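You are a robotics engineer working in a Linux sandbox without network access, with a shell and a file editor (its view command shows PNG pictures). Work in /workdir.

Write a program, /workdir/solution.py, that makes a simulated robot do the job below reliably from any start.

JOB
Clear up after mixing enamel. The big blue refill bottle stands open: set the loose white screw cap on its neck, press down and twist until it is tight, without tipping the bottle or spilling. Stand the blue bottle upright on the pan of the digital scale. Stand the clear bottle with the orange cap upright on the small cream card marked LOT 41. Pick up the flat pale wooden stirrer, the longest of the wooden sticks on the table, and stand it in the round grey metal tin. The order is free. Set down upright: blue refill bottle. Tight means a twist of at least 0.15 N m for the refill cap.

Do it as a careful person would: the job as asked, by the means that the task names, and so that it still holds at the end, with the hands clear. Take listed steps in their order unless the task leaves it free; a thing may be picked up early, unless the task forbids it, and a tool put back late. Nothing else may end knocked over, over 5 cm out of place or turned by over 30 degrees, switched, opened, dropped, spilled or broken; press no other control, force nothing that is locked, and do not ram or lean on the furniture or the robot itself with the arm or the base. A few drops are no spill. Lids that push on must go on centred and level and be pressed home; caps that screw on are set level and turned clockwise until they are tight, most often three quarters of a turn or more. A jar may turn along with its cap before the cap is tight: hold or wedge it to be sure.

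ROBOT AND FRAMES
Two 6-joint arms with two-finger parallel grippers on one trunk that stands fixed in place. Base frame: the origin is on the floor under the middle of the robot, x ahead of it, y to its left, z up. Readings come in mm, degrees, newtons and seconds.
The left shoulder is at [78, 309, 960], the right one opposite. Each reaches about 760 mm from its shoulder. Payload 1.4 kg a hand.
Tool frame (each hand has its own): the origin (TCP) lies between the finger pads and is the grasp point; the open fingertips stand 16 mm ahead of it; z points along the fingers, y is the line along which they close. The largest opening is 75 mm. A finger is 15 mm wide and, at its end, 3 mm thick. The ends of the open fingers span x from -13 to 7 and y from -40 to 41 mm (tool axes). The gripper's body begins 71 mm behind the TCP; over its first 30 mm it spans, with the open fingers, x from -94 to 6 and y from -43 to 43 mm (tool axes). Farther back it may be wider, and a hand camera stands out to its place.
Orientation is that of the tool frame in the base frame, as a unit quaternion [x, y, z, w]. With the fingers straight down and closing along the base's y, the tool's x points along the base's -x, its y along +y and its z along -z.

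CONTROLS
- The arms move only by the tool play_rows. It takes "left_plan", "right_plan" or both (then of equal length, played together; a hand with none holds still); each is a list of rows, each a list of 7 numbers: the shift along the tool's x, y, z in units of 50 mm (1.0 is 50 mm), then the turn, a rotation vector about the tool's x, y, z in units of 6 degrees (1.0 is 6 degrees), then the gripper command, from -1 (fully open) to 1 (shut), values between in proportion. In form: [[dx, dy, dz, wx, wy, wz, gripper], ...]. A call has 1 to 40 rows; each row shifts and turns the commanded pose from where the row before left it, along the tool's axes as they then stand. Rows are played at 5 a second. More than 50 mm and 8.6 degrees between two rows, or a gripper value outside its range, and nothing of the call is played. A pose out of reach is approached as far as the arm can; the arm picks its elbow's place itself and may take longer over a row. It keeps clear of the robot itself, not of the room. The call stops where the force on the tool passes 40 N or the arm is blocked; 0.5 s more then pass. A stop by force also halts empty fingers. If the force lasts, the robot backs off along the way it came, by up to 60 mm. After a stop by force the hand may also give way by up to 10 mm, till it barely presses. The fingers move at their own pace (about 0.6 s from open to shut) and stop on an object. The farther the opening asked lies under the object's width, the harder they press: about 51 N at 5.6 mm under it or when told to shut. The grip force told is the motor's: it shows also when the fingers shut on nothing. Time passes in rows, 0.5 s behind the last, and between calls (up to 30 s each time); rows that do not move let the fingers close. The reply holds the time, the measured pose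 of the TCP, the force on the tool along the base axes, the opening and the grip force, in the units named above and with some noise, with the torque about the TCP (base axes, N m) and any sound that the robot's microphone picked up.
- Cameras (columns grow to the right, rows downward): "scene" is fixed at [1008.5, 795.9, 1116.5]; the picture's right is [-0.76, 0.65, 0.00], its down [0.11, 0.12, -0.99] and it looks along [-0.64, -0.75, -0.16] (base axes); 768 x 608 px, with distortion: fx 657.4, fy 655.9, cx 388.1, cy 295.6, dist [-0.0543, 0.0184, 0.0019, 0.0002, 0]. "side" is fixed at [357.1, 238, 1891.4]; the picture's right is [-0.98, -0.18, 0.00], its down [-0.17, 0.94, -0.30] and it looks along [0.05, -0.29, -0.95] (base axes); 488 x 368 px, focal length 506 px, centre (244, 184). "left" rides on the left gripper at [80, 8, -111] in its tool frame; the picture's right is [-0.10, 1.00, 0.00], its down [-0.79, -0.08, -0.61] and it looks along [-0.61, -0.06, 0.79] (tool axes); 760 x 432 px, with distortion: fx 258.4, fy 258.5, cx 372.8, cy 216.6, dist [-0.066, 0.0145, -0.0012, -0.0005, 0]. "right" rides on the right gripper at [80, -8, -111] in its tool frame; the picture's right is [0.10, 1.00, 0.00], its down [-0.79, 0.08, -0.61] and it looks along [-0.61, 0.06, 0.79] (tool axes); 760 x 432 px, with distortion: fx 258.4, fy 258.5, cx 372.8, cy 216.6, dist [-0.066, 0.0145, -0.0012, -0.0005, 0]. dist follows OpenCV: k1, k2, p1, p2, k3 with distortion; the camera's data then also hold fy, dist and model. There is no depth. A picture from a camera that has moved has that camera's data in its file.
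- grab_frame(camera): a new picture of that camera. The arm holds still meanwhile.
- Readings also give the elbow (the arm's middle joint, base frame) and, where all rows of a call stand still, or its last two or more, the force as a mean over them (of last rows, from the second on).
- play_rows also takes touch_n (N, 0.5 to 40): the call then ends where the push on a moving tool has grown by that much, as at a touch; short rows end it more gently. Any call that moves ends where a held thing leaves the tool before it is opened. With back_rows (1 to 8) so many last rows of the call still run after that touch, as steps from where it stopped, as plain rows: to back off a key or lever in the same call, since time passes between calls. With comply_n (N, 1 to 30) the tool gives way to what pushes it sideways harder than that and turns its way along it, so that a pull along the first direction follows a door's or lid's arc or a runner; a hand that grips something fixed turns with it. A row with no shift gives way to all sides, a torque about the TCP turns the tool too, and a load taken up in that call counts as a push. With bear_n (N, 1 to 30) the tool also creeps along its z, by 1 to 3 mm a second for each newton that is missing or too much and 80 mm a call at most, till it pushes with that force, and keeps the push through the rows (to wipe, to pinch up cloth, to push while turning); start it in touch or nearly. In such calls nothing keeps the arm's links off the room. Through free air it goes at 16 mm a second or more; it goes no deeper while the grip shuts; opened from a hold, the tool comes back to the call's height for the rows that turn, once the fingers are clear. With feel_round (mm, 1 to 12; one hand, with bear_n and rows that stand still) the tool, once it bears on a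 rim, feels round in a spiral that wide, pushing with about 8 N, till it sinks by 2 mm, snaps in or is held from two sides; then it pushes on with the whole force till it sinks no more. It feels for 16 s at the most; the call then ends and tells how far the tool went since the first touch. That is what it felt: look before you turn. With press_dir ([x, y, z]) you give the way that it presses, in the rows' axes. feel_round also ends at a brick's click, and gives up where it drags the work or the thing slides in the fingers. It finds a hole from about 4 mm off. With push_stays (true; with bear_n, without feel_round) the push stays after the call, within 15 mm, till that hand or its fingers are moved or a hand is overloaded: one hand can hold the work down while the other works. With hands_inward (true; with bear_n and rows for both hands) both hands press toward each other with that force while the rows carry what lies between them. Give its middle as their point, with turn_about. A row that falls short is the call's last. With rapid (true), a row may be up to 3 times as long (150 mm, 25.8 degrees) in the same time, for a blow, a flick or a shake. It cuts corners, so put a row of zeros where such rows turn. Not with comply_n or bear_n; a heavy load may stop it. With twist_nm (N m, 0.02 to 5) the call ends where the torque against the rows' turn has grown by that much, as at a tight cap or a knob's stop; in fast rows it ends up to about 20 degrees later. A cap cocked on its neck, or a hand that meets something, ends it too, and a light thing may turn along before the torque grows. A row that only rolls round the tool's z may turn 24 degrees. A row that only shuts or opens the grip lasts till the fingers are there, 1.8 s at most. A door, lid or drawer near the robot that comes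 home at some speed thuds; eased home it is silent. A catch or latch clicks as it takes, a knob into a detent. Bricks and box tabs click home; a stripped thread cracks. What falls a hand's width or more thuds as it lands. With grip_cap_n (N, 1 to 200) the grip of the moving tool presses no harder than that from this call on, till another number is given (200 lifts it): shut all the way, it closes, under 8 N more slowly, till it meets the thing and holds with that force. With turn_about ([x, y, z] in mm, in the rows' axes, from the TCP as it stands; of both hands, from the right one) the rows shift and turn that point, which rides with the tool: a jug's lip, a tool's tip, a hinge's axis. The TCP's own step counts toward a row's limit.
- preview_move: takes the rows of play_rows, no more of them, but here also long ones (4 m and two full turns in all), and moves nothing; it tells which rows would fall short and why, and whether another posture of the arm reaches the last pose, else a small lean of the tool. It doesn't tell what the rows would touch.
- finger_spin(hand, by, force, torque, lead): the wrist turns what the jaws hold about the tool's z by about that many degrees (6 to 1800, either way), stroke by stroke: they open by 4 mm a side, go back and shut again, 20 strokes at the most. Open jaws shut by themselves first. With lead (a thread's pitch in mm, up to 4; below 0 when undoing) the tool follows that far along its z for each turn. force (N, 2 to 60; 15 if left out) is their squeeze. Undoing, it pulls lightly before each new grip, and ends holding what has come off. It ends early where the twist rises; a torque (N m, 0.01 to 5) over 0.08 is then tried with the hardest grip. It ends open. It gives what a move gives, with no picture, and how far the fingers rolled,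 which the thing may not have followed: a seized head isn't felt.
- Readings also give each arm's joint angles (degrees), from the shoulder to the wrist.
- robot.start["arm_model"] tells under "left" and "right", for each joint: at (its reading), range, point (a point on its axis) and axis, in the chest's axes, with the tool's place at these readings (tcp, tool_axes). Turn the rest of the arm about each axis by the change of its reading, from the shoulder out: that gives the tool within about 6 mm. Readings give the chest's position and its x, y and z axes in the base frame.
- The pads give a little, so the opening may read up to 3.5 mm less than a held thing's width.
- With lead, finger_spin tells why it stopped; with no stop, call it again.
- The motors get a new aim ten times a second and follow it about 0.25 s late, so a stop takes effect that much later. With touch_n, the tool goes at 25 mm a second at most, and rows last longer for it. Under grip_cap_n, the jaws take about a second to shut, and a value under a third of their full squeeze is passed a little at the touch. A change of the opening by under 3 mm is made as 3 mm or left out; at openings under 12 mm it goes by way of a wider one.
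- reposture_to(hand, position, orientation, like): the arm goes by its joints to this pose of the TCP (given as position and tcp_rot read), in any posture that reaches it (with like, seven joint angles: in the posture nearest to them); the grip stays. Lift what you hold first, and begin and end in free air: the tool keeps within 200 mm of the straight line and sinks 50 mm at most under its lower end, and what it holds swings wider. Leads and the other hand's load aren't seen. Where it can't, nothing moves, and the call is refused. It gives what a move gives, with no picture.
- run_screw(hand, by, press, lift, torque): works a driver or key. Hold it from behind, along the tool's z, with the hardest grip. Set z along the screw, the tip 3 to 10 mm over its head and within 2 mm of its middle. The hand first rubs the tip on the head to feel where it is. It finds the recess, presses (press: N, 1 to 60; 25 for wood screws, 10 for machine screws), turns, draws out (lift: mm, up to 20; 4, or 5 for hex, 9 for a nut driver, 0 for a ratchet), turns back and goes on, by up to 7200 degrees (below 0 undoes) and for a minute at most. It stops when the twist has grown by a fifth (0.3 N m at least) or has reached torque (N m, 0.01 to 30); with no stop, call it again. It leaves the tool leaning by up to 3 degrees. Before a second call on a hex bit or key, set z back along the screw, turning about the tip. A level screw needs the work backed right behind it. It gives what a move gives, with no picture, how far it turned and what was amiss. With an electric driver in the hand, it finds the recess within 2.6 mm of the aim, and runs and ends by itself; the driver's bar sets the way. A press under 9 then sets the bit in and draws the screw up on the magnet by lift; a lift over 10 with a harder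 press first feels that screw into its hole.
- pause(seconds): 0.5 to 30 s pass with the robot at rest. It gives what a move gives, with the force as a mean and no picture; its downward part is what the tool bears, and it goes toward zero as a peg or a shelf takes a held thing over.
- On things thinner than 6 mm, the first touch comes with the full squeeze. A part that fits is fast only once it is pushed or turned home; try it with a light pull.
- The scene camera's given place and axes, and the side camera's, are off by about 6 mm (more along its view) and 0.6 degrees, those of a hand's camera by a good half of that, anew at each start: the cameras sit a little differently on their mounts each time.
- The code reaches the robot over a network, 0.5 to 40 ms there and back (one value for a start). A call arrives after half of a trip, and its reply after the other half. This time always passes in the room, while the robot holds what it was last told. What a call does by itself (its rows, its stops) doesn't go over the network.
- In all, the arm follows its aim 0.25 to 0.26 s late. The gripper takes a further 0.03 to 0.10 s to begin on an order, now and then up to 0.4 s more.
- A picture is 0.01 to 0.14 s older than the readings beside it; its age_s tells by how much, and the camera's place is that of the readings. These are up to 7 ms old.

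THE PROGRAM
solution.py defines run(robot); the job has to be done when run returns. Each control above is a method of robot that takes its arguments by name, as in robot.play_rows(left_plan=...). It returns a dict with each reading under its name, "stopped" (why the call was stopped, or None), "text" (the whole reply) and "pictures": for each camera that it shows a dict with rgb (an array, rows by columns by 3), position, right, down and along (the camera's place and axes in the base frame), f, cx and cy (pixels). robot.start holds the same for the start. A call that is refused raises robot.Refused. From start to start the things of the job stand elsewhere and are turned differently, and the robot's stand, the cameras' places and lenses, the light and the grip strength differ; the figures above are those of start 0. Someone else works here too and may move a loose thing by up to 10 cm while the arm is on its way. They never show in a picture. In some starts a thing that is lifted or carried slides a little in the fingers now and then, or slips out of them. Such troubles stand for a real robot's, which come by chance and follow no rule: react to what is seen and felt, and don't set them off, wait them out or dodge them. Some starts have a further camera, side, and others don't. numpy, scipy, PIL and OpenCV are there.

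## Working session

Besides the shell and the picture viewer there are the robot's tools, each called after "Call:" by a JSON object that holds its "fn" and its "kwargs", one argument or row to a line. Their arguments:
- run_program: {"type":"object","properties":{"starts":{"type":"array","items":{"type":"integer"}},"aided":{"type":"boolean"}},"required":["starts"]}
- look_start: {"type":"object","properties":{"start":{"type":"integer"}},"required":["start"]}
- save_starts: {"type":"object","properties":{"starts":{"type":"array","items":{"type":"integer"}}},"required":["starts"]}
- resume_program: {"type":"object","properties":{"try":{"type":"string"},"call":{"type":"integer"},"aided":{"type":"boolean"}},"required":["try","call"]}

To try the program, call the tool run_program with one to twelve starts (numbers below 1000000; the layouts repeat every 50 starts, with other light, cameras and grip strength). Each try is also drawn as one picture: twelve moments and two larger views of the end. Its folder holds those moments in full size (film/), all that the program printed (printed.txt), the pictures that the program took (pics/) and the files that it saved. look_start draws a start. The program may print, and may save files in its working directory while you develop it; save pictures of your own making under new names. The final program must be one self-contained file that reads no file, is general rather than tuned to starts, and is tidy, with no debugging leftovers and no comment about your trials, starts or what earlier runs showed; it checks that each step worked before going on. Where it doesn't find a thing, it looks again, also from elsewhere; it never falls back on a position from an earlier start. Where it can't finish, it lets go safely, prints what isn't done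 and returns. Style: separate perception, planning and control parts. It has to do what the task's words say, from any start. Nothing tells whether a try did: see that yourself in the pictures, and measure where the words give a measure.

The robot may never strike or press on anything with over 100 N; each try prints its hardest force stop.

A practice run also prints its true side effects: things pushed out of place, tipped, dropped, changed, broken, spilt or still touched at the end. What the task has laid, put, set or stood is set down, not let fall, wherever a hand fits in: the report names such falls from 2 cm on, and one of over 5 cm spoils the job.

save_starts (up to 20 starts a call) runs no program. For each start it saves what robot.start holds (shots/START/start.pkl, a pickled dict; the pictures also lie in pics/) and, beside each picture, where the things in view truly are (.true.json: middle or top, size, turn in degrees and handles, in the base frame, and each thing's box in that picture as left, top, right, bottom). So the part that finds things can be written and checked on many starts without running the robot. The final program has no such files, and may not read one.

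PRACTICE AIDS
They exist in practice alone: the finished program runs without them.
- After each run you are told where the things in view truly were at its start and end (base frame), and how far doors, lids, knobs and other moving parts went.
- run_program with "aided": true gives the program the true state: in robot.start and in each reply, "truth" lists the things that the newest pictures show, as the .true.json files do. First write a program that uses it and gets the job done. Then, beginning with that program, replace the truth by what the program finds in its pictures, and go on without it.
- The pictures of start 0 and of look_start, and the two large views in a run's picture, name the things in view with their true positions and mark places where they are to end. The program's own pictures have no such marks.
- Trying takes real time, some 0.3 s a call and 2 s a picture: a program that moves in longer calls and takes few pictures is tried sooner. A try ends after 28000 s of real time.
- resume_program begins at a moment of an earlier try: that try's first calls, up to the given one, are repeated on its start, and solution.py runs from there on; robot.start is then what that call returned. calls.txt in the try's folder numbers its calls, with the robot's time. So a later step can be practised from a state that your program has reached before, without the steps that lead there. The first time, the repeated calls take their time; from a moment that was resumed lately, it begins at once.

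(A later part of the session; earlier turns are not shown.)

```bash
cd /workdir && cat src/35_bench.py src/40_planning.py
```

```text
# ======================================================================================
# Perception: the table top and whatever else stands on it
# ======================================================================================

UNSEEN_HEIGHT = 150.0
Goal = namedtuple("Goal", "base point tolerance")
GOALS = {
    BOTTLE.name: Goal(SCALE, (-18, 0, 18), 25.0),
    HARDENER.name: Goal(CARD, (0, 0, 0.5), 18.0),
    STIRRER.name: Goal(TIN, (0, 0, 3), None),
}


def bare_table(views, grid, level):
    """For each view, the cells where its specks match those of another view: bare table."""
    points, slopes = at_height(grid.points(), level), []
    for view in views:
        shade, shown = view.sample(points, view.tinted(creaminess))
        shown &= norm(points[..., :2] - view.eye[:2], axis=-1) < 2.6 * (view.eye[2] - level)
        down, across = np.gradient(cv2.GaussianBlur(shade, (0, 0), 0.7))
        slope = (down + 1j * across).astype(np.complex64)
        slopes.append(slope / (np.abs(slope) + 0.003) * shown)
    bare = np.zeros((len(views),) + grid.shape, np.uint8)
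    for a, first in enumerate(views):
        for b, second in enumerate(views[:a]):
            if norm(first.eye - second.eye) > 40:
                alike = cv2.blur((slopes[a] * slopes[b].conj()).real, (9, 9))
                both = slopes[a] * slopes[b]
                one_way = np.hypot(cv2.blur(both.real, (9, 9)), cv2.blur(both.imag, (9, 9)))
                alike = ((alike - 0.6 * one_way) > 0.42).astype(np.uint8)
                alike = cv2.morphologyEx(alike, cv2.MORPH_OPEN, np.ones((5, 5), np.uint8))
                bare[a] |= alike
                bare[b] |= alike
    disc = cv2.getStructuringElement(cv2.MORPH_ELLIPSE, (11, 11))
    return np.array([cv2.erode(cv2.dilate(seen, np.ones((3, 3))), disc, borderValue=0) for seen in bare])


def table_outline(bare, grid):
    """The corners of the convex table top, as far as it was seen."""
    seen = cv2.morphologyEx(bare.max(0), cv2.MORPH_CLOSE, np.ones((15, 15), np.uint8))
    _, labels, stats, _ = cv2.connectedComponentsWithStats(seen)
    cells = np.argwhere(labels == 1 + stats[1:, cv2.CC_STAT_AREA].argmax()).astype(np.int32)
    return grid.xy(cv2.convexHull(cells)[:, 0])


class Bench:
    """Where the job's things are, and how much room the rest of the table leaves."""

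    EXTENT = ([-100, -850], [950, 850])
    CELL = 6.0
    OVERSIZE = 6.0

    def __init__(self, views, level, bases):
        self.level, self.bases = level, np.array(bases)[:, :2]
        self.grid = Grid(*self.EXTENT, self.CELL)
        self.places = {}
        fine = Grid(*self.EXTENT, 2.0)
        bare = bare_table(views, fine, level)
        self.top = table_outline(bare, fine)
        self.heights = self.carved(views, bare, fine)
        self.inland = ndimage.distance_transform_edt(self.grid.filled(self.top), self.CELL)
        self.field = None

    def carved(self, views, bare, fine):
        """How tall something may be on each cell, given that no sight line to bare table is blocked."""
        heights, xy = np.full(self.grid.shape, UNSEEN_HEIGHT), self.grid.points()
        for view, seen in zip(views, bare):
            above = view.eye[2] - self.level
            for z in np.arange(0.0, UNSEEN_HEIGHT, 3.0):
                behind = view.eye[:2] + (xy - view.eye[:2]) * above / (above - z)
                heights[(heights > z) & (seen[fine.index(behind)] > 0)] = z
        return heights

    def map_clutter(self):
        """Turn the heights, less what the things found explain, into distances to the clutter."""
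        xy, heights = self.grid.points(), self.heights.copy()
        for shape, frame in self.places.values():
            heights[shape.distance(frame, at_height(xy, self.level)) < 14 + shape.height / 8] = 0
        hull = self.grid.filled(np.vstack([self.top, self.bases])) > 0
        heights[hull & (self.inland < 20) & (ndimage.distance_transform_edt(hull, self.CELL) > 30)] = 0
        heights[~hull & (norm(xy[..., None, :] - self.bases, axis=-1).min(-1) > 450)] = 400
        heights = ndimage.grey_opening(heights, size=(3, 3))
        heights[(xy[..., 0] < 160) & (np.abs(xy[..., 1]) < 440)] = 108
        heights[norm(xy, axis=-1) < 60] = 400
        self.clutter = heights
        free = np.arange(1, 60) * self.CELL > heights[..., None]
        self.field = ndimage.distance_transform_edt(free, self.CELL).astype(np.float32) + self.OVERSIZE

    def note(self, shape, frame):
        self.places[shape.name] = shape, frame

    @contextmanager
    def supposing(self):
        """Whatever is noted meanwhile is forgotten afterwards."""
        places = dict(self.places)
        try:
            yield
        finally:
            self.places = places

    def goal(self, shape):
        """Where the foot of a thing is to stand in the end."""
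        base, point, _ = GOALS[shape.name]
        return place(self.where(base), point)

    def supports(self, shape):
        """The raised things on which a loose thing may come to rest, with the levels of their tops."""
        tops = {} if shape in (SCALE, CARD, TIN) else {SCALE.name: SCALE.height}
        if shape is CAP:
            tops[BOTTLE.name] = NECK_HEIGHT
        return [(*self.places[name], self.level + top) for name, top in tops.items() if name in self.places]

    def ground(self, shape, xy):
        """The level on which a loose thing rests at this place."""
        return max([level for base, frame, level in self.supports(shape)
                    if base.distance(frame, at_height(xy, frame[2, 3])) < 0], default=self.level)

    def where(self, shape):
        if shape.name not in self.places:
            raise Setback(f"the {shape.name} was not found")
        return self.places[shape.name][1]

    def room(self, points, but=()):
        """How far points are from the clutter and from the things, but for those named."""
        layer = np.clip(np.rint((points[..., 2] - self.level) / self.CELL) - 1, 0, self.field.shape[2] - 1)
        room = self.field[(*self.grid.index(points), layer.astype(int))]
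        for name, (shape, frame) in self.places.items():
            if name not in but:
                room = np.minimum(room, shape.distance(frame, points))
        return room
# ======================================================================================
# Planning: grasps, places and ways that are in reach and leave room to everything else
# ======================================================================================

Move = namedtuple("Move", "hand take goal cost")
Grip = namedtuple("Grip", "height opening width force standoff slack")

GRIPS = {
    BOTTLE.name: Grip(height=80, opening=75, width=55, force=28, standoff=105, slack=6.0),
    HARDENER.name: Grip(height=60, opening=68, width=37, force=22, standoff=95, slack=8.0),
    CAP.name: Grip(height=16, opening=52, width=28.5, force=25, standoff=70, slack=0.0),
    STIRRER.name: Grip(height=0, opening=32, width=8, force=30, standoff=70, slack=4.0),
}
NO_LOAD = np.zeros((0, 4))
CAMERA_IN_TOOL = (80, 0, -111)
STROKE = radians(np.linspace(-75, 75, 7))
SEAT_HEIGHT = 123.5
TWIST_HEIGHT = 138.0
TWIST_OPENING = 44.0
HOLD_STANDOFF = 80.0
STICK_ENTRY = 85.0
RELAY_COST = 5.0
TIGHT_TWIST = 0.4


def stick_grasps():
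    """Tool poses in the lying stirrer's frame, by tilt, way round and end; and what speaks against the tilt."""
    tilt, flip, end = combinations(radians(np.arange(0, 41, 8)), [0, np.pi], [0, np.pi])
    corners = aim(-56 * at_height(heading(end), 0.0), end, tilt)
    return corners @ pose(turn(2, flip), [-7, 0, -16]), (tilt / radians(35)) ** 2


STICK_GRASPS, STICK_STEEPNESS = stick_grasps()


def back(poses, distance):
    """Tool poses drawn back along the fingers."""
    return poses @ shift(z=-distance)


def raised(poses, height):
    return pose(poses[..., :3, :3], poses[..., :3, 3] + np.multiply.outer(height, UP))


def upright(frame, foot):
    """A thing's pose, set level and shifted so that its foot is at this point."""
    return pose(turn(2, bearing(frame[:2, 1]) - np.pi / 2), foot)


def between_fingers(tool, shape, frame):
    """The pose in the tool frame of a thing that the fingers have centred and squared up."""
    squared = upright(tool, frame[:3, 3])
    held = inverse(tool) @ (half_turned(squared) if squared[:3, 0] @ frame[:3, 0] < 0 else squared)
    held[1, 3] = -held[1, 2] * GRIPS[shape.name].height
    return held


def cheapest(costs, what):
    index = np.unravel_index(np.argmin(costs), np.shape(costs))
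    if not np.isfinite(np.asarray(costs)[index]):
        raise Setback(f"no arm finds room {what}")
    return index


def polyline(corners, count):
    """Points along legs between corners (second last axis), `count` to a leg."""
    parts = np.arange(1, count + 1)[:, None] / count
    legs = corners[..., :-1, None, :] * (1 - parts) + corners[..., 1:, None, :] * parts
    return np.concatenate([corners[..., :1, :], legs.reshape(*corners.shape[:-2], -1, corners.shape[-1])], -2)


class Planner:
    """Rates candidate poses by the arm's leeway and by the room around it, and picks the best."""

    def __init__(self, hands, bench):
        self.hands, self.bench = hands, bench

    def other(self, hand):
        return next(other for other in self.hands.values() if other is not hand)

    def beside(self, hand):
        """The balls of the other arm, as it stands."""
        other = self.other(hand)
        centres, radii = other.balls(other.angles)
        return centres, padded(radii)

    def room(self, hand, angles, opening, load=NO_LOAD, but=(), low=True, beside=None):
        """The least distance from an arm to the table, the things and the other arm.

        With `low`, the fingertips and the load are meant to come near the table. `beside` holds
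        the other arm's balls, if it has to be reckoned with.
        """
        centres, radii = hand.balls(angles, opening, load)
        tips = np.flatnonzero(np.vstack([gripper_balls(opening), load])[:, 2] > -20)
        above = centres[..., 2] - self.bench.level
        above[..., tips] += 30 * low
        room = np.minimum(self.bench.room(centres, but), above) - radii
        if beside is not None:
            theirs, sizes = beside
            near = np.all((centres > theirs.min(0) - 220) & (centres < theirs.max(0) + 220), -1)
            apart = np.full(room.shape, np.inf)
            apart[near] = (cdist(centres[near], theirs) - sizes).min(1)
            room = np.minimum(room, apart - padded(radii))
        return room.min(-1)

    def strain(self, hand, angles, opening, wanted=25.0, **options):
        """What speaks against these angles; infinite where the arm can't take them."""
        leeway = hand.arm.leeway(angles)
        cost, reached = np.full(leeway.shape, np.inf), leeway > 2
        room = self.room(hand, angles[reached], opening, **options)
        cramped = (4 * np.maximum(1 - room / wanted, 0)) ** 2 + (np.maximum(14 - leeway[reached], 0) / 6) ** 2
        cost[reached] = np.where(room > -3, cramped, np.inf)
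        return cost

    def cost(self, hand, poses, opening, **options):
        return self.strain(hand, hand.angles_for(poses), opening, **options)

    def approach_cost(self, hand, poses, shape, onto=()):
        """The cost of coming to these grasps along the fingers, and of lifting from there."""
        grip = GRIPS[shape.name]
        stages = [poses, back(poses, grip.standoff / 2), back(poses, grip.standoff), raised(poses, 25.0)]
        return self.cost(hand, np.array(stages), grip.opening, but=[shape.name, *onto]).max(0)

    def grasps_around(self, hand, shape, foot, tilts, onto=()):
        """Grasps of a round thing for each tilt (rows) and swing about it (columns), with their costs."""
        swings, tilts = radians(np.arange(-120, 121, 15)), radians(tilts)[:, None]
        azimuths = bearing(foot[:2] - hand.arm.base[:2]) + swings
        if shape is CAP:
            poses = raised(back(aim(foot, azimuths, tilts), 8), 2 + 8 * np.cos(tilts) + 7 * np.sin(tilts))
        else:
            poses = aim(foot + GRIPS[shape.name].height * UP, azimuths, tilts)
        awkward = (swings / radians(70)) ** 2 + ((tilts - radians(5)) / radians(30)) ** 2
        return poses, self.approach_cost(hand, poses, shape, onto) + awkward

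    def move(self, shape, goal, onto=()):
        """The hand and the tool poses with which to take a round thing and stand it at a point."""
        tilts = np.arange(0, 41, 5) if shape is CAP else np.arange(-10, 61, 10)
        moves = []
        for hand in self.hands.values():
            takes, take_costs = self.grasps_around(hand, shape, self.bench.where(shape)[:3, 3], tilts, onto)
            leave_costs = self.grasps_around(hand, shape, goal, tilts, onto)[1]
            moves += [Move(hand, takes[k, take.argmin()], goal, take.min() + leave.min())
                      for k, (take, leave) in enumerate(zip(take_costs, leave_costs))]
        return moves[cheapest([move.cost for move in moves], f"to move the {shape.name}")[0]]

    def leave(self, hand, goal, onto=()):
        """The tool pose that stands a round thing, as it lies in the hand, upright at a point."""
        shape, foot = hand.shape, hand.pose @ hand.held
        swing = wrapped(bearing(hand.pose[:2, 1]) - np.pi / 2 - bearing(foot[:2, 3] - hand.arm.base[:2]))
        turns = radians(np.arange(-120, 121, 15))
        azimuths = bearing(goal[:2] - hand.arm.base[:2]) + turns
        across = hand.held[:3, :3].T @ [0, 1, 0]
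        poses = pose(turn(2, azimuths + np.pi / 2 - bearing(across)), goal) @ inverse(hand.held)
        costs = self.approach_cost(hand, poses, shape, onto) + (turns / radians(70)) ** 2 + np.abs(turns - swing) / 4
        return poses[cheapest(costs, f"to set the {shape.name} down")]

    def carry(self, hand, leave):
        """Angles along a low way on which a held thing stays upright, ending a little above `leave`."""
        shape, start = hand.shape, hand.pose
        first, last = start[:3, 3], leave[:3, 3]
        length, ahead = norm(last[:2] - first[:2]), heading(bearing(last - first))
        part, aside, lift = combinations([0.0, 0.3, 0.55, 0.8], np.arange(-180, 181, 60), [0, 25, 60, 105, 140])
        via = first[:2] + np.outer(part * length, ahead) + np.outer(aside, [-ahead[1], ahead[0]])
        low, high = first[2] + lift, np.maximum(first[2] + lift, last[2] + 20)
        corners = np.stack([at_height(np.tile(first[:2], (len(via), 1)), low), at_height(via, low),
                            at_height(via, high), at_height(np.tile(last[:2], (len(via), 1)), high),
                            np.tile(last + 20 * UP, (len(via), 1))], 1)
        points = polyline(corners, 8)
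        steps = norm(np.diff(points, axis=1), axis=-1)
        done = np.cumsum(np.pad(steps, ((0, 0), (1, 0))), 1) / (steps.sum(1, keepdims=True) + 1e-6)
        radial = bearing(points[..., :2] - hand.arm.base[:2])
        level = [wrapped(bearing(end[:2, 1]) - np.pi / 2 - bearing(end[:2, 3] - hand.arm.base[:2]))
                 for end in (start, leave)]
        turned = radial + level[0] + done * (level[1] - level[0]) + np.pi / 2 - bearing(leave[:2, 1])
        angles = hand.angles_for(pose(turn(2, turned) @ leave[:3, :3], points))
        costs = self.strain(hand, angles, hand.opening, 18.0, load=hand.load, but=[shape.name],
                            beside=self.beside(hand))
        costs = costs.max(1) + costs.mean(1) + (steps * (points[:, 1:, 2] - first[2] + 60)).sum(1) / 6000
        costs[self.bench.inland[self.bench.grid.index(via)] < np.minimum(40, np.abs(aside))] = np.inf
        return angles[cheapest(costs, f"to carry the {shape.name}")]

    def travel(self, hand, target):
        """Angles along a way from where the hand is to a tool pose, up over everything on the table."""
        ends = np.array([hand.angles, hand.angles_for(target)])
        if hand.arm.leeway(ends[1]) < 0:
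            raise Setback("a pose is out of reach")
        height, pull = combinations([0, 130, 190, 250], [0, 50, 110, 170])
        stops = []
        for angles in ends:
            tool = hand.pose_at(angles)
            inward = at_height(np.outer(pull, unit(hand.arm.base[:2] - tool[:2, 3])), 0.0)
            lift = np.maximum(self.bench.level + height - tool[2, 3], 0)
            found = hand.angles_for(raised(pose(tool[:3, :3], tool[:3, 3] + inward), lift))
            found = np.vstack([angles, found[hand.arm.leeway(found) > 2]])
            stops.append(np.unique(found.round(4), axis=0))
        one, two = combinations(*[np.arange(len(found)) for found in stops])
        paths = polyline(np.stack(np.broadcast_arrays(ends[0], stops[0][one], stops[1][two], ends[1]), 1), 8)
        room = self.room(hand, paths, hand.opening, hand.load, hand.holding, False, self.beside(hand))
        points = hand.arm.forward(paths)[..., :3, 3]
        steps = norm(np.diff(points, axis=1), axis=-1) + 100 * np.abs(np.diff(paths, axis=1)).max(-1)
        skimming = ramp(points[:, 1:, 2] - self.bench.level, 190, 120) * norm(np.diff(points[..., :2], axis=1), axis=-1)
        costs = (steps * (1 + (np.maximum(50 - room[:, 1:], 0) / 12) ** 2) + 2 * skimming).sum(1)
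        costs[room.min(1) < min(8, room[0, 0] - 3, room[0, -1] - 3)] = np.inf
        return paths[cheapest(costs, "for a way")]

    def holds(self, holder, spots):
        """Side grasps, camera up, that hold the bottle at each spot while its cap is twisted."""
        swings = radians(np.r_[-90:-49:4, 50:91:4])
        azimuths = bearing(spots[:, None, :2] - holder.arm.base[:2]) + swings
        poses = aim(spots[:, None] + 82 * UP, azimuths, radians(68)) @ pose(turn(2, np.pi), [0, 0, -5])
        stages = np.array([poses, raised(poses, HOLD_STANDOFF)])
        return poses, self.cost(holder, stages, FULL_OPENING, wanted=20.0, but=[BOTTLE.name, CAP.name]).max(0)

    def strokes(self, capper, spots):
        """Tool poses of a clockwise stroke on the cap of a bottle at each spot."""
        azimuths = bearing(spots[:, None, :2] - capper.arm.base[:2]) - STROKE
        return aim(spots[:, None] + TWIST_HEIGHT * UP, azimuths, 0.0)

    def twist_costs(self, capper, spots):
        poses = self.strokes(capper, spots)
        stages = np.concatenate([poses[:, ::3], raised(poses[:, :1], 40.0), raised(poses[:, -1:], 40.0)], 1)
        return self.cost(capper, stages, TWIST_OPENING, but=[BOTTLE.name, CAP.name]).max(1)

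    def twist(self, spot):
        """Which hand twists the cap of the bottle at this spot, and the grasp with which the other holds it."""
        plans = []
        for capper in self.hands.values():
            holder = self.other(capper)
            (poses,), (costs,) = self.holds(holder, spot[None])
            costs += self.twist_costs(capper, spot[None])
            centres, radii = capper.balls(capper.angles_for(self.strokes(capper, spot[None])[0]), TWIST_OPENING)
            beside = centres.reshape(-1, 3), np.tile(padded(radii), len(centres))
            costs += self.cost(holder, poses, 56, wanted=15.0, but=[BOTTLE.name, CAP.name], beside=beside)
            plans.append((capper, poses[costs.argmin()], costs.min()))
        return plans[cheapest([plan[2] for plan in plans], "to twist the cap")[0]]

    def free_spots(self, shape):
        """Points of the table where a thing can be put without touching another."""
        bench = self.bench
        spots = at_height(bench.grid.points()[::4, ::4][bench.inland[::4, ::4] > shape.radius + 17], bench.level)
        room = np.min([bench.room(spots + z * UP, [shape.name]) for z in (30, 60)], 0)
        apart = np.min([other.distance(frame, spots) for name, (other, frame) in bench.places.items()
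                        if name != shape.name], 0)
        return spots[(apart > shape.radius + 22) & (room > 30)]

    def work_spot(self):
        """Where the bottle should stand to be capped: where it is, or the nearest better place."""
        bench, here = self.bench, self.bench.where(BOTTLE)[:3, 3]
        spots = self.free_spots(BOTTLE)
        spots = np.vstack([here, spots[norm(spots[:, None, :2] - bench.bases, axis=-1).max(1) < 620]])
        costs = np.min([self.twist_costs(capper, spots) + self.holds(self.other(capper), spots)[1].min(1)
                        for capper in self.hands.values()], 0)
        detours = np.r_[0, 5 + norm(spots[1:] - here, axis=1) / 100]
        bounds, costs = costs + detours, np.full(len(spots), np.inf)
        for k in np.argsort(bounds)[:70]:
            if bounds[k] < costs.min() - 0.5:
                costs[k] = self.capping_cost(spots[k]) + detours[k]
        return spots[cheapest(costs, "to work on the bottle")]

    def capping_cost(self, spot):
        """What it takes to bring the bottle to a spot, and to put its cap on and twist it there."""
        with self.bench.supposing(), suppress(Setback):
            cost = self.move(BOTTLE, spot).cost / 2 if norm(spot - self.bench.where(BOTTLE)[:3, 3]) > 1 else 0
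            self.bench.note(BOTTLE, shift(*spot))
            if CAP.name in self.bench.places:
                cost += self.move(CAP, spot + NECK_HEIGHT * UP, [BOTTLE.name]).cost / 2
            return cost + self.twist(spot)[2]
        return np.inf

    def stick_entries(self, hand, held):
        """Tool poses that have the stirrer, as it lies in the hand, deep in the tin; with costs and ways out."""
        tipward = -np.sign(inverse(held)[0, 3])
        lean, toward, spin = combinations(radians([0, 7, 13, 18]), radians(np.arange(0, 360, 30)),
                                          radians(np.arange(0, 360, 15)))
        axes = turn(2, toward) @ turn(1, lean) @ turn(2, spin - toward) @ turn(1, tipward * np.pi / 2)
        outward = -tipward * axes[:, :, 0]
        middle = self.bench.where(TIN)[:3, 3] + 40 * UP + outward * (70 - 31)
        poses = pose(axes, middle) @ inverse(held)
        above = pose(poses[:, :3, :3], poses[:, :3, 3] + STICK_ENTRY * outward)
        costs = self.cost(hand, np.array([poses, above, back(poses, 45)]), 32, but=[STIRRER.name]).max(0)
        return poses, above, costs + (lean / radians(9)) ** 2

    def stick_costs(self, hand, frames):
        """The costs of each of the stirrer's grasps (columns) where it lies in these ways (rows)."""
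        return self.approach_cost(hand, frames[:, None] @ STICK_GRASPS, STIRRER) + STICK_STEEPNESS

    def stick_move(self):
        """How to take the lying stirrer for the tin; if that is awkward, how to lay it down elsewhere first."""
        frame, moves = self.bench.where(STIRRER), []
        spots = self.free_spots(STIRRER)
        spots = spots[np.argsort(norm(spots - frame[:3, 3], axis=1))[:240:8]]
        spot, yaw = combinations(np.arange(len(spots)), radians(np.arange(0, 360, 20)))
        others = pose(turn(2, yaw), spots[spot])
        for hand in self.hands.values():
            takes = self.stick_costs(hand, frame[None])[0]
            if np.isfinite(takes.min()):
                entries = np.repeat([self.stick_entries(hand, inverse(grasp))[2].min() for grasp in STICK_GRASPS[::2]], 2)
                direct = takes + entries
                moves.append(Move(hand, frame @ STICK_GRASPS[direct.argmin()], None, direct.min()))
                if direct.min() > RELAY_COST and len(others):
                    there = self.stick_costs(hand, others)
                    onward = (there + entries).min(1) + norm(others[:, :3, 3] - frame[:3, 3], axis=1) / 200
                    relayed = takes + there + onward[:, None] + RELAY_COST
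                    other, grasp = np.unravel_index(relayed.argmin(), relayed.shape)
                    moves.append(Move(hand, frame @ STICK_GRASPS[grasp], others[other], relayed.min()))
        return moves[cheapest([move.cost for move in moves] + [np.inf], "to move the stirrer")[0]]

    def order(self, shapes):
        """The order in which these things, being put away, are least in each other's way."""
        def cost(order):
            total = 0.0
            with self.bench.supposing(), suppress(Setback):
                for shape in order:
                    goal = self.bench.goal(shape)
                    total += (self.stick_move() if shape is STIRRER else self.move(shape, goal)).cost
                    self.bench.note(STANDING_STIRRER if shape is STIRRER else shape, shift(*goal))
                return total
            return np.inf

        return min(permutations(shapes), key=cost)

    def viewpoints(self, hand, point, tilt=15.0, toward=None):
        """Tool poses from which a hand's camera sees a point, the best first."""
        swing, tilts, distance = combinations(radians(np.arange(-60, 61, 20)), radians(np.arange(0, 61, 12)),
                                              [110, 160, 220, 300, 400])
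        azimuths = bearing(point[:2] - hand.arm.base[:2]) + swing
        poses = aim(point, azimuths, tilts) @ pose(np.eye(3), -np.outer(distance, UP))
        costs = self.cost(hand, poses, hand.opening, wanted=60.0, low=False, beside=self.beside(hand))
        costs += distance / 60 + (swing / radians(50)) ** 2 + ((degrees(tilts) - tilt) / 20) ** 2
        costs += 20 * ramp(poses[:, 2, 3] - self.bench.level, 160, 100)
        other, eyes = self.other(hand), place(poses, [CAMERA_IN_TOOL])
        theirs, sizes = other.balls(other.angles)
        sights = point + (eyes - point) * np.linspace(0.2, 1, 9)[:, None]
        hidden = (cdist(sights.reshape(-1, 3), theirs) - sizes).min(1).reshape(len(poses), -1).min(1)
        costs += 8 * ramp(np.minimum(hidden, self.bench.room(sights).min(1)), 20, 0)
        if toward is not None:
            costs += 6 * np.sin(azimuths - toward) ** 2
        return poses[np.argsort(costs)[:np.isfinite(costs).sum()]]
```

```bash
cd /workdir && cat src/50_control.py src/60_scout.py
```

```text
# ======================================================================================
# Control: one hand, moved in true poses
# ======================================================================================

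class Rig:
    """The robot with its newest readings, its two hands and their calibration."""

    def __init__(self, robot):
        self.robot, self.readings = robot, robot.start
        chest = np.array(robot.start["chest position"])
        arms = {side: Arm(robot.start["arm_model"][side], chest) for side in SIDES}
        self.hands = {side: Hand(self, side, arms[side]) for side in SIDES}
        pictures = robot.start["pictures"]
        self.fixed_cameras = {name: View(picture).pose for name, picture in pictures.items() if name not in SIDES}
        views = [View(pictures[side], side, hand.angles) for side, hand in self.hands.items()]
        self.calibration = Calibration(arms, views)

    def call(self, control, **arguments):
        try:
            reply = getattr(self.robot, control)(**arguments)
        except self.robot.Refused as refusal:
            raise Setback(f"{control} was refused: {refusal}") from None
        if "left_position" in reply:
            self.readings = reply
        return reply

    def look(self, camera):
        """A new view, with what the robot's own arms hide masked out."""
        picture = self.call("grab_frame", camera=camera)["pictures"][camera]
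        own = self.hands.get(camera)
        view = View(picture, camera, own.angles) if own else View(picture)
        if own:
            view.pose = self.calibration.camera(camera, own.angles)
            margin = 20 if self.calibration.map_points is None else 4
            for corners in gripper_hulls(own.opening):
                view.cover(place(own.pose, corners), margin)
        else:
            view.pose = self.fixed_cameras[camera]
        for hand in self.hands.values():
            if hand is not own:
                view.cover_balls(*hand.balls(hand.angles, load=NO_LOAD))
        if own and self.calibration.map_points is not None:
            self.calibration.locate(view)
        return view


class Hand:
    """One arm. Its `angles` are as read; its poses are true ones, by the calibration."""

    def __init__(self, rig, side, arm):
        self.rig, self.side, self.arm = rig, side, arm
        self.command = -1.0
        self.shape = self.held = None

    def reading(self, name):
        return self.rig.readings[f"{self.side}_{name}"]

    @property
    def angles(self):
        return self.arm.angles(self.reading("joint angles"))

    @property
    def opening(self):
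        return self.reading("gripper_width")

    @property
    def holding(self):
        return [self.shape.name] if self.shape else []

    @property
    def load(self):
        return self.shape.balls(self.held) if self.shape else NO_LOAD

    def error(self, angles):
        return self.rig.calibration.error(self.side, angles)

    @property
    def pose(self):
        angles = self.angles
        rounding = place(self.arm.stand, self.reading("position") - self.arm.base) - self.arm.forward(angles)[:3, 3]
        return shift(*rounding) @ self.pose_at(angles)

    def pose_at(self, angles):
        return self.arm.forward(angles + self.error(angles))

    def angles_for(self, poses):
        true = self.arm.backward(poses)
        return true - self.error(true - self.error(true))

    def balls(self, angles, opening=None, load=None):
        fingers = gripper_balls(self.opening if opening is None else opening)
        return arm_balls(self.arm, angles + self.error(angles), np.vstack([fingers, self.load if load is None else load]))

    def play(self, steps, **options):
        """Play steps (shift and rotation vector each) from the commanded pose on."""
        rows = [[*map(float, step / spread(50, 6)), self.command] for step in steps]
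        for k in range(0, len(rows), 40):
            reply = self.rig.call("play_rows", **{f"{self.side}_plan": rows[k:k + 40]}, **options)
            if reply["stopped"]:
                raise Setback(f"the {self.side} arm was stopped: {reply['stopped']}")
            short = re.search(r"short by ([\d.]+) mm and ([\d.]+) degrees", reply["text"])
            if short and max(map(float, short.groups())) > 3:
                raise Setback(f"the {self.side} arm fell {short.group()}")

    def follow(self, path, pace=30.0):
        """Go along a fine path of angles, easing in and out, at up to `pace` mm a row."""
        poses = self.arm.forward(path)
        steps = gap(poses[:-1], poses[1:])
        effort = np.max([norm(steps[:, :3], axis=1), degrees(norm(steps[:, 3:], axis=1)) * 5,
                         degrees(np.abs(np.diff(path, axis=0)).max(1)) * 3], axis=0)
        done = np.concatenate([[0], np.cumsum(effort + 1e-6)])
        count = int(np.ceil(done[-1] / pace))
        sizes = np.minimum(1, np.minimum(np.arange(count + 2) + 1, count + 2 - np.arange(count + 2)) / 3)
        marks = np.concatenate([[0], np.cumsum(sizes) / sizes.sum()]) if count > 1 else np.array([0.0, 1.0])
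        poses = self.arm.forward(np.array([np.interp(marks * done[-1], done, joint) for joint in path.T]).T)
        self.play(gap(poses[:-1], poses[1:]))

    def swing_to(self, target):
        self.follow(np.linspace(self.angles, self.angles_for(target), 40))

    def slide(self, start, end, pace=15.0):
        """Command the straight way between two true poses, wherever the tool has got to."""
        self.follow(self.angles_for(straight(start, end, 24)), pace)

    def rise(self, height):
        self.slide(self.pose, raised(self.pose, height))

    def move_to(self, target, within=2.5):
        """Go straight to a true pose and work off what friction leaves, down to `within` mm."""
        self.slide(self.pose, target)
        for _ in range(6):
            miss = gap(self.pose, target)
            if norm(miss[:3]) < within and degrees(norm(miss[3:])) < 0.7 * within:
                break
            self.slide(self.pose, self.pose @ nudge(0.8 * miss))
        if norm(gap(self.pose, target)[:3]) > within + 6:
            raise Setback(f"the {self.side} hand does not get where it should")

    def lower(self, target):
        """Sink through a true pose in small steps till the hand is borne; returns how far above it that is."""
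        heights = [self.pose[2, 3] - target[2, 3]]
        while heights[-1] > -25:
            miss = gap(self.pose, raised(target, heights[-1]))
            self.slide(self.pose, raised(self.pose @ nudge(0.6 * miss * (norm(miss[:3]) > 0.4)), -3.0))
            heights.append(self.pose[2, 3] - target[2, 3])
            patience = 4 if heights[0] - heights[-1] > 3 else 7
            if len(heights) > patience and heights[-1 - patience] - heights[-1] < 2:
                self.rise(9.0)
                return heights[-1]
        raise Setback("nothing bears the hand where it should")

    def rest(self, rows=2):
        self.play(np.zeros((rows, 6)))

    def open_to(self, width):
        self.command = 1 - 2 * width / FULL_OPENING
        self.shape = self.held = None
        self.play(np.zeros((1, 6)))

    def shut(self, force, width):
        """Close the fingers on something this wide."""
        self.command = 1.0
        self.play(np.zeros((1, 6)), grip_cap_n=force)
        self.rest()
        if abs(self.opening - width) > 4:
            raise Setback(f"the fingers closed to {self.opening:.0f} mm instead of {width:.0f} mm")
# ======================================================================================
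# Control: taking the cameras where they are needed
# ======================================================================================

REST = (-45, 220, 3, 0, 260)
TOUR = np.array([(-55, 200, -7, 0, 250), (-60, 300, 3, -20, 260), (-25, 330, 10, 30, 240), (5, 280, -3, 0, 240),
                 (8, 440, 25, -30, 240), (25, 340, 0, 50, 205), (32, 500, 35, 20, 260), (52, 350, -2, -35, 210)])
TOUR_CHANGES = ((0, 0, 0, 0, 0), (8, -15, 3, 25, 10), (4, 20, 6, -25, 5))


def station(hand, inward, reach, tilt, roll, height):
    """A tool pose over the table, mirrored for the two arms (degrees and mm)."""
    sign = 1 if hand.side == "right" else -1
    azimuth = radians(sign * inward)
    point = at_height(hand.arm.base[:2] + reach * heading(azimuth), TABLE_GUESS + height)
    return aim(point, azimuth, radians(tilt)) @ pose(turn(2, radians(sign * roll)), np.zeros(3))


class Scout:
    """Surveys the table, and keeps what the bench knows of the things up to date."""

    def __init__(self, rig):
        self.rig, self.hands = rig, list(rig.hands.values())
        self.tour_changes = cycle(TOUR_CHANGES)
        for hand in self.hands:
            hand.swing_to(station(hand, *REST))
        views = self.tour() + self.overview()
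        try:
            rig.calibration.fit(views)
        except Setback:
            views += self.tour()
            rig.calibration.fit(views)
        rig.fixed_cameras.update(zip(rig.fixed_cameras, [view.pose for view in views if not view.side]))
        self.bench = bench = Bench(views, rig.calibration.table, [hand.arm.base for hand in self.hands])
        self.planner = Planner(rig.hands, bench)
        for shape in (SCALE, OPEN_BOTTLE, CAP, HARDENER, TIN, CARD, STIRRER):
            self.spot(shape, views, bench.top)
        bench.map_clutter()

    def tour(self):
        """Views of the whole table by both hands, from other places than the last time."""
        stops, views = TOUR + next(self.tour_changes), []
        for hand in self.hands:
            for stop in stops:
                hand.swing_to(station(hand, *stop))
                hand.rest()
                views.append(self.rig.look(hand.side))
            hand.swing_to(station(hand, *REST))
        return views

    def overview(self):
        return [self.rig.look(camera) for camera in self.rig.fixed_cameras]

    def go(self, hand, target, within=4.0):
        hand.follow(self.planner.travel(hand, target), 22.0 if hand.shape else 30.0)
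        hand.move_to(target, within)

    def withdraw(self, hand):
        rest = station(hand, *REST)
        if norm(gap(hand.pose, rest)[:3]) > 30:
            try:
                path = self.planner.travel(hand, rest)
            except Setback:
                hand.rise(max(rest[2, 3] - 60 - hand.pose[2, 3], 10))
                path = np.linspace(hand.angles, hand.angles_for(rest), 40)
            hand.follow(path)

    def watch(self, hand, point, tilt=15.0, toward=None, skip=0):
        """A view of a point from where this hand sees it well; `skip` passes over the best places."""
        for target in self.planner.viewpoints(hand, point, tilt, toward)[skip:skip + 4]:
            with suppress(Setback):
                path = self.planner.travel(hand, target)
                break
        else:
            return []
        hand.follow(path)
        hand.rest()
        return [self.rig.look(hand.side)]

    def spot(self, shape, views, region, count=8):
        """Note where these views show a thing within a region; tells whether they do."""
        bench = self.bench
        levels = [bench.level] + [level for *_, level in bench.supports(shape)]
        if shape.name in bench.places:
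            levels.sort(key=lambda level: abs(level - bench.where(shape)[2, 3]))
        for level in levels:
            frame = find(shape, views, level, region, count)
            if frame is not None and bench.ground(shape, frame[:2, 3]) == level:
                bench.note(shape, toward_display(frame, views) if shape is SCALE else frame)
                return True
        return False

    def sight(self, shape, views):
        """Note where these views show a thing near its last place; tells whether they do."""
        last = self.bench.where(shape)
        if not self.spot(shape, views, around(last[:2, 3], 125), 3):
            return False
        if last[:3, 0] @ self.bench.where(shape)[:3, 0] < 0:
            self.bench.note(shape, half_turned(self.bench.where(shape)))
        return True

    def confirm(self, shape, views):
        """Correct a thing's place by its outline; tells whether the views show it there."""
        frame, clarity, seen = fit_outline(shape, views, self.bench.where(shape), np.array([6, 6, 0, 0, 0, 0]))
        if clarity > 0.16 and seen > 0.15:
            self.bench.note(shape, frame)
        return clarity > 0.16 and seen > 0.15

    def inspect(self, shape, views=()):
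        """Note where a thing is now: by the given views, else from near its last place, else from all over.

        Returns the views that showed it.
        """
        views, free = list(views), [hand for hand in self.hands if hand.command < 1]
        if views and self.sight(shape, views):
            return views
        if shape.name in self.bench.places:
            point = self.bench.where(shape)[:3, 3] + shape.height / 2 * UP
            free.sort(key=lambda hand: norm(hand.arm.base - point))
            for skip, hand in product((0, 8), free):
                views += self.watch(hand, point, skip=skip)
                if views and self.sight(shape, views):
                    return views
        for hand in sorted(free, key=lambda hand: -hand.pose[2, 3]):
            self.withdraw(hand)
        views = self.overview() + (self.tour() if len(free) == 2 else [])
        if not self.spot(shape, views, self.bench.top):
            raise Setback(f"the {shape.name} was not found")
        return views

    def check_held(self, hand, views):
        """Note it if a held thing has slid in the fingers, mask it out in these views and tell whether it has."""
        shape, believed = hand.shape, hand.pose @ hand.held
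        frame, clarity = fit_held(shape, views, believed)
        moved = norm(place(frame, shape.points) - place(believed, shape.points), axis=1).max()
        slid = clarity > 0.2 and moved > GRIPS[shape.name].slack
        if slid:
            hand.held = inverse(hand.pose) @ frame
        for view in views:
            view.cover(place(hand.pose @ hand.held, shape.points), 1)
        return slid

    def cap_on_bottle(self, views):
        """Whether these views show the cap sitting on the bottle's neck."""
        seat = self.bench.where(BOTTLE)[:3, 3] + SEAT_HEIGHT * UP
        cap = find(CAP, views, seat[2], around(seat, 8), 1)
        return cap is not None and norm(cap[:3, 3] - seat) < 4

    def in_place(self, shape):
        """Whether a new look shows a thing standing where it is to stand in the end."""
        base, _, tolerance = GOALS[shape.name]
        if shape is STIRRER:
            return stirrer_in_tin(self.inspect(TIN), self.bench.where(TIN))
        views = self.inspect(shape)
        for view in views:
            view.cover(place(self.bench.where(shape), shape.points), 1)
        self.sight(base, views)
        return norm(self.bench.where(shape)[:3, 3] - self.bench.goal(shape)) < tolerance
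```

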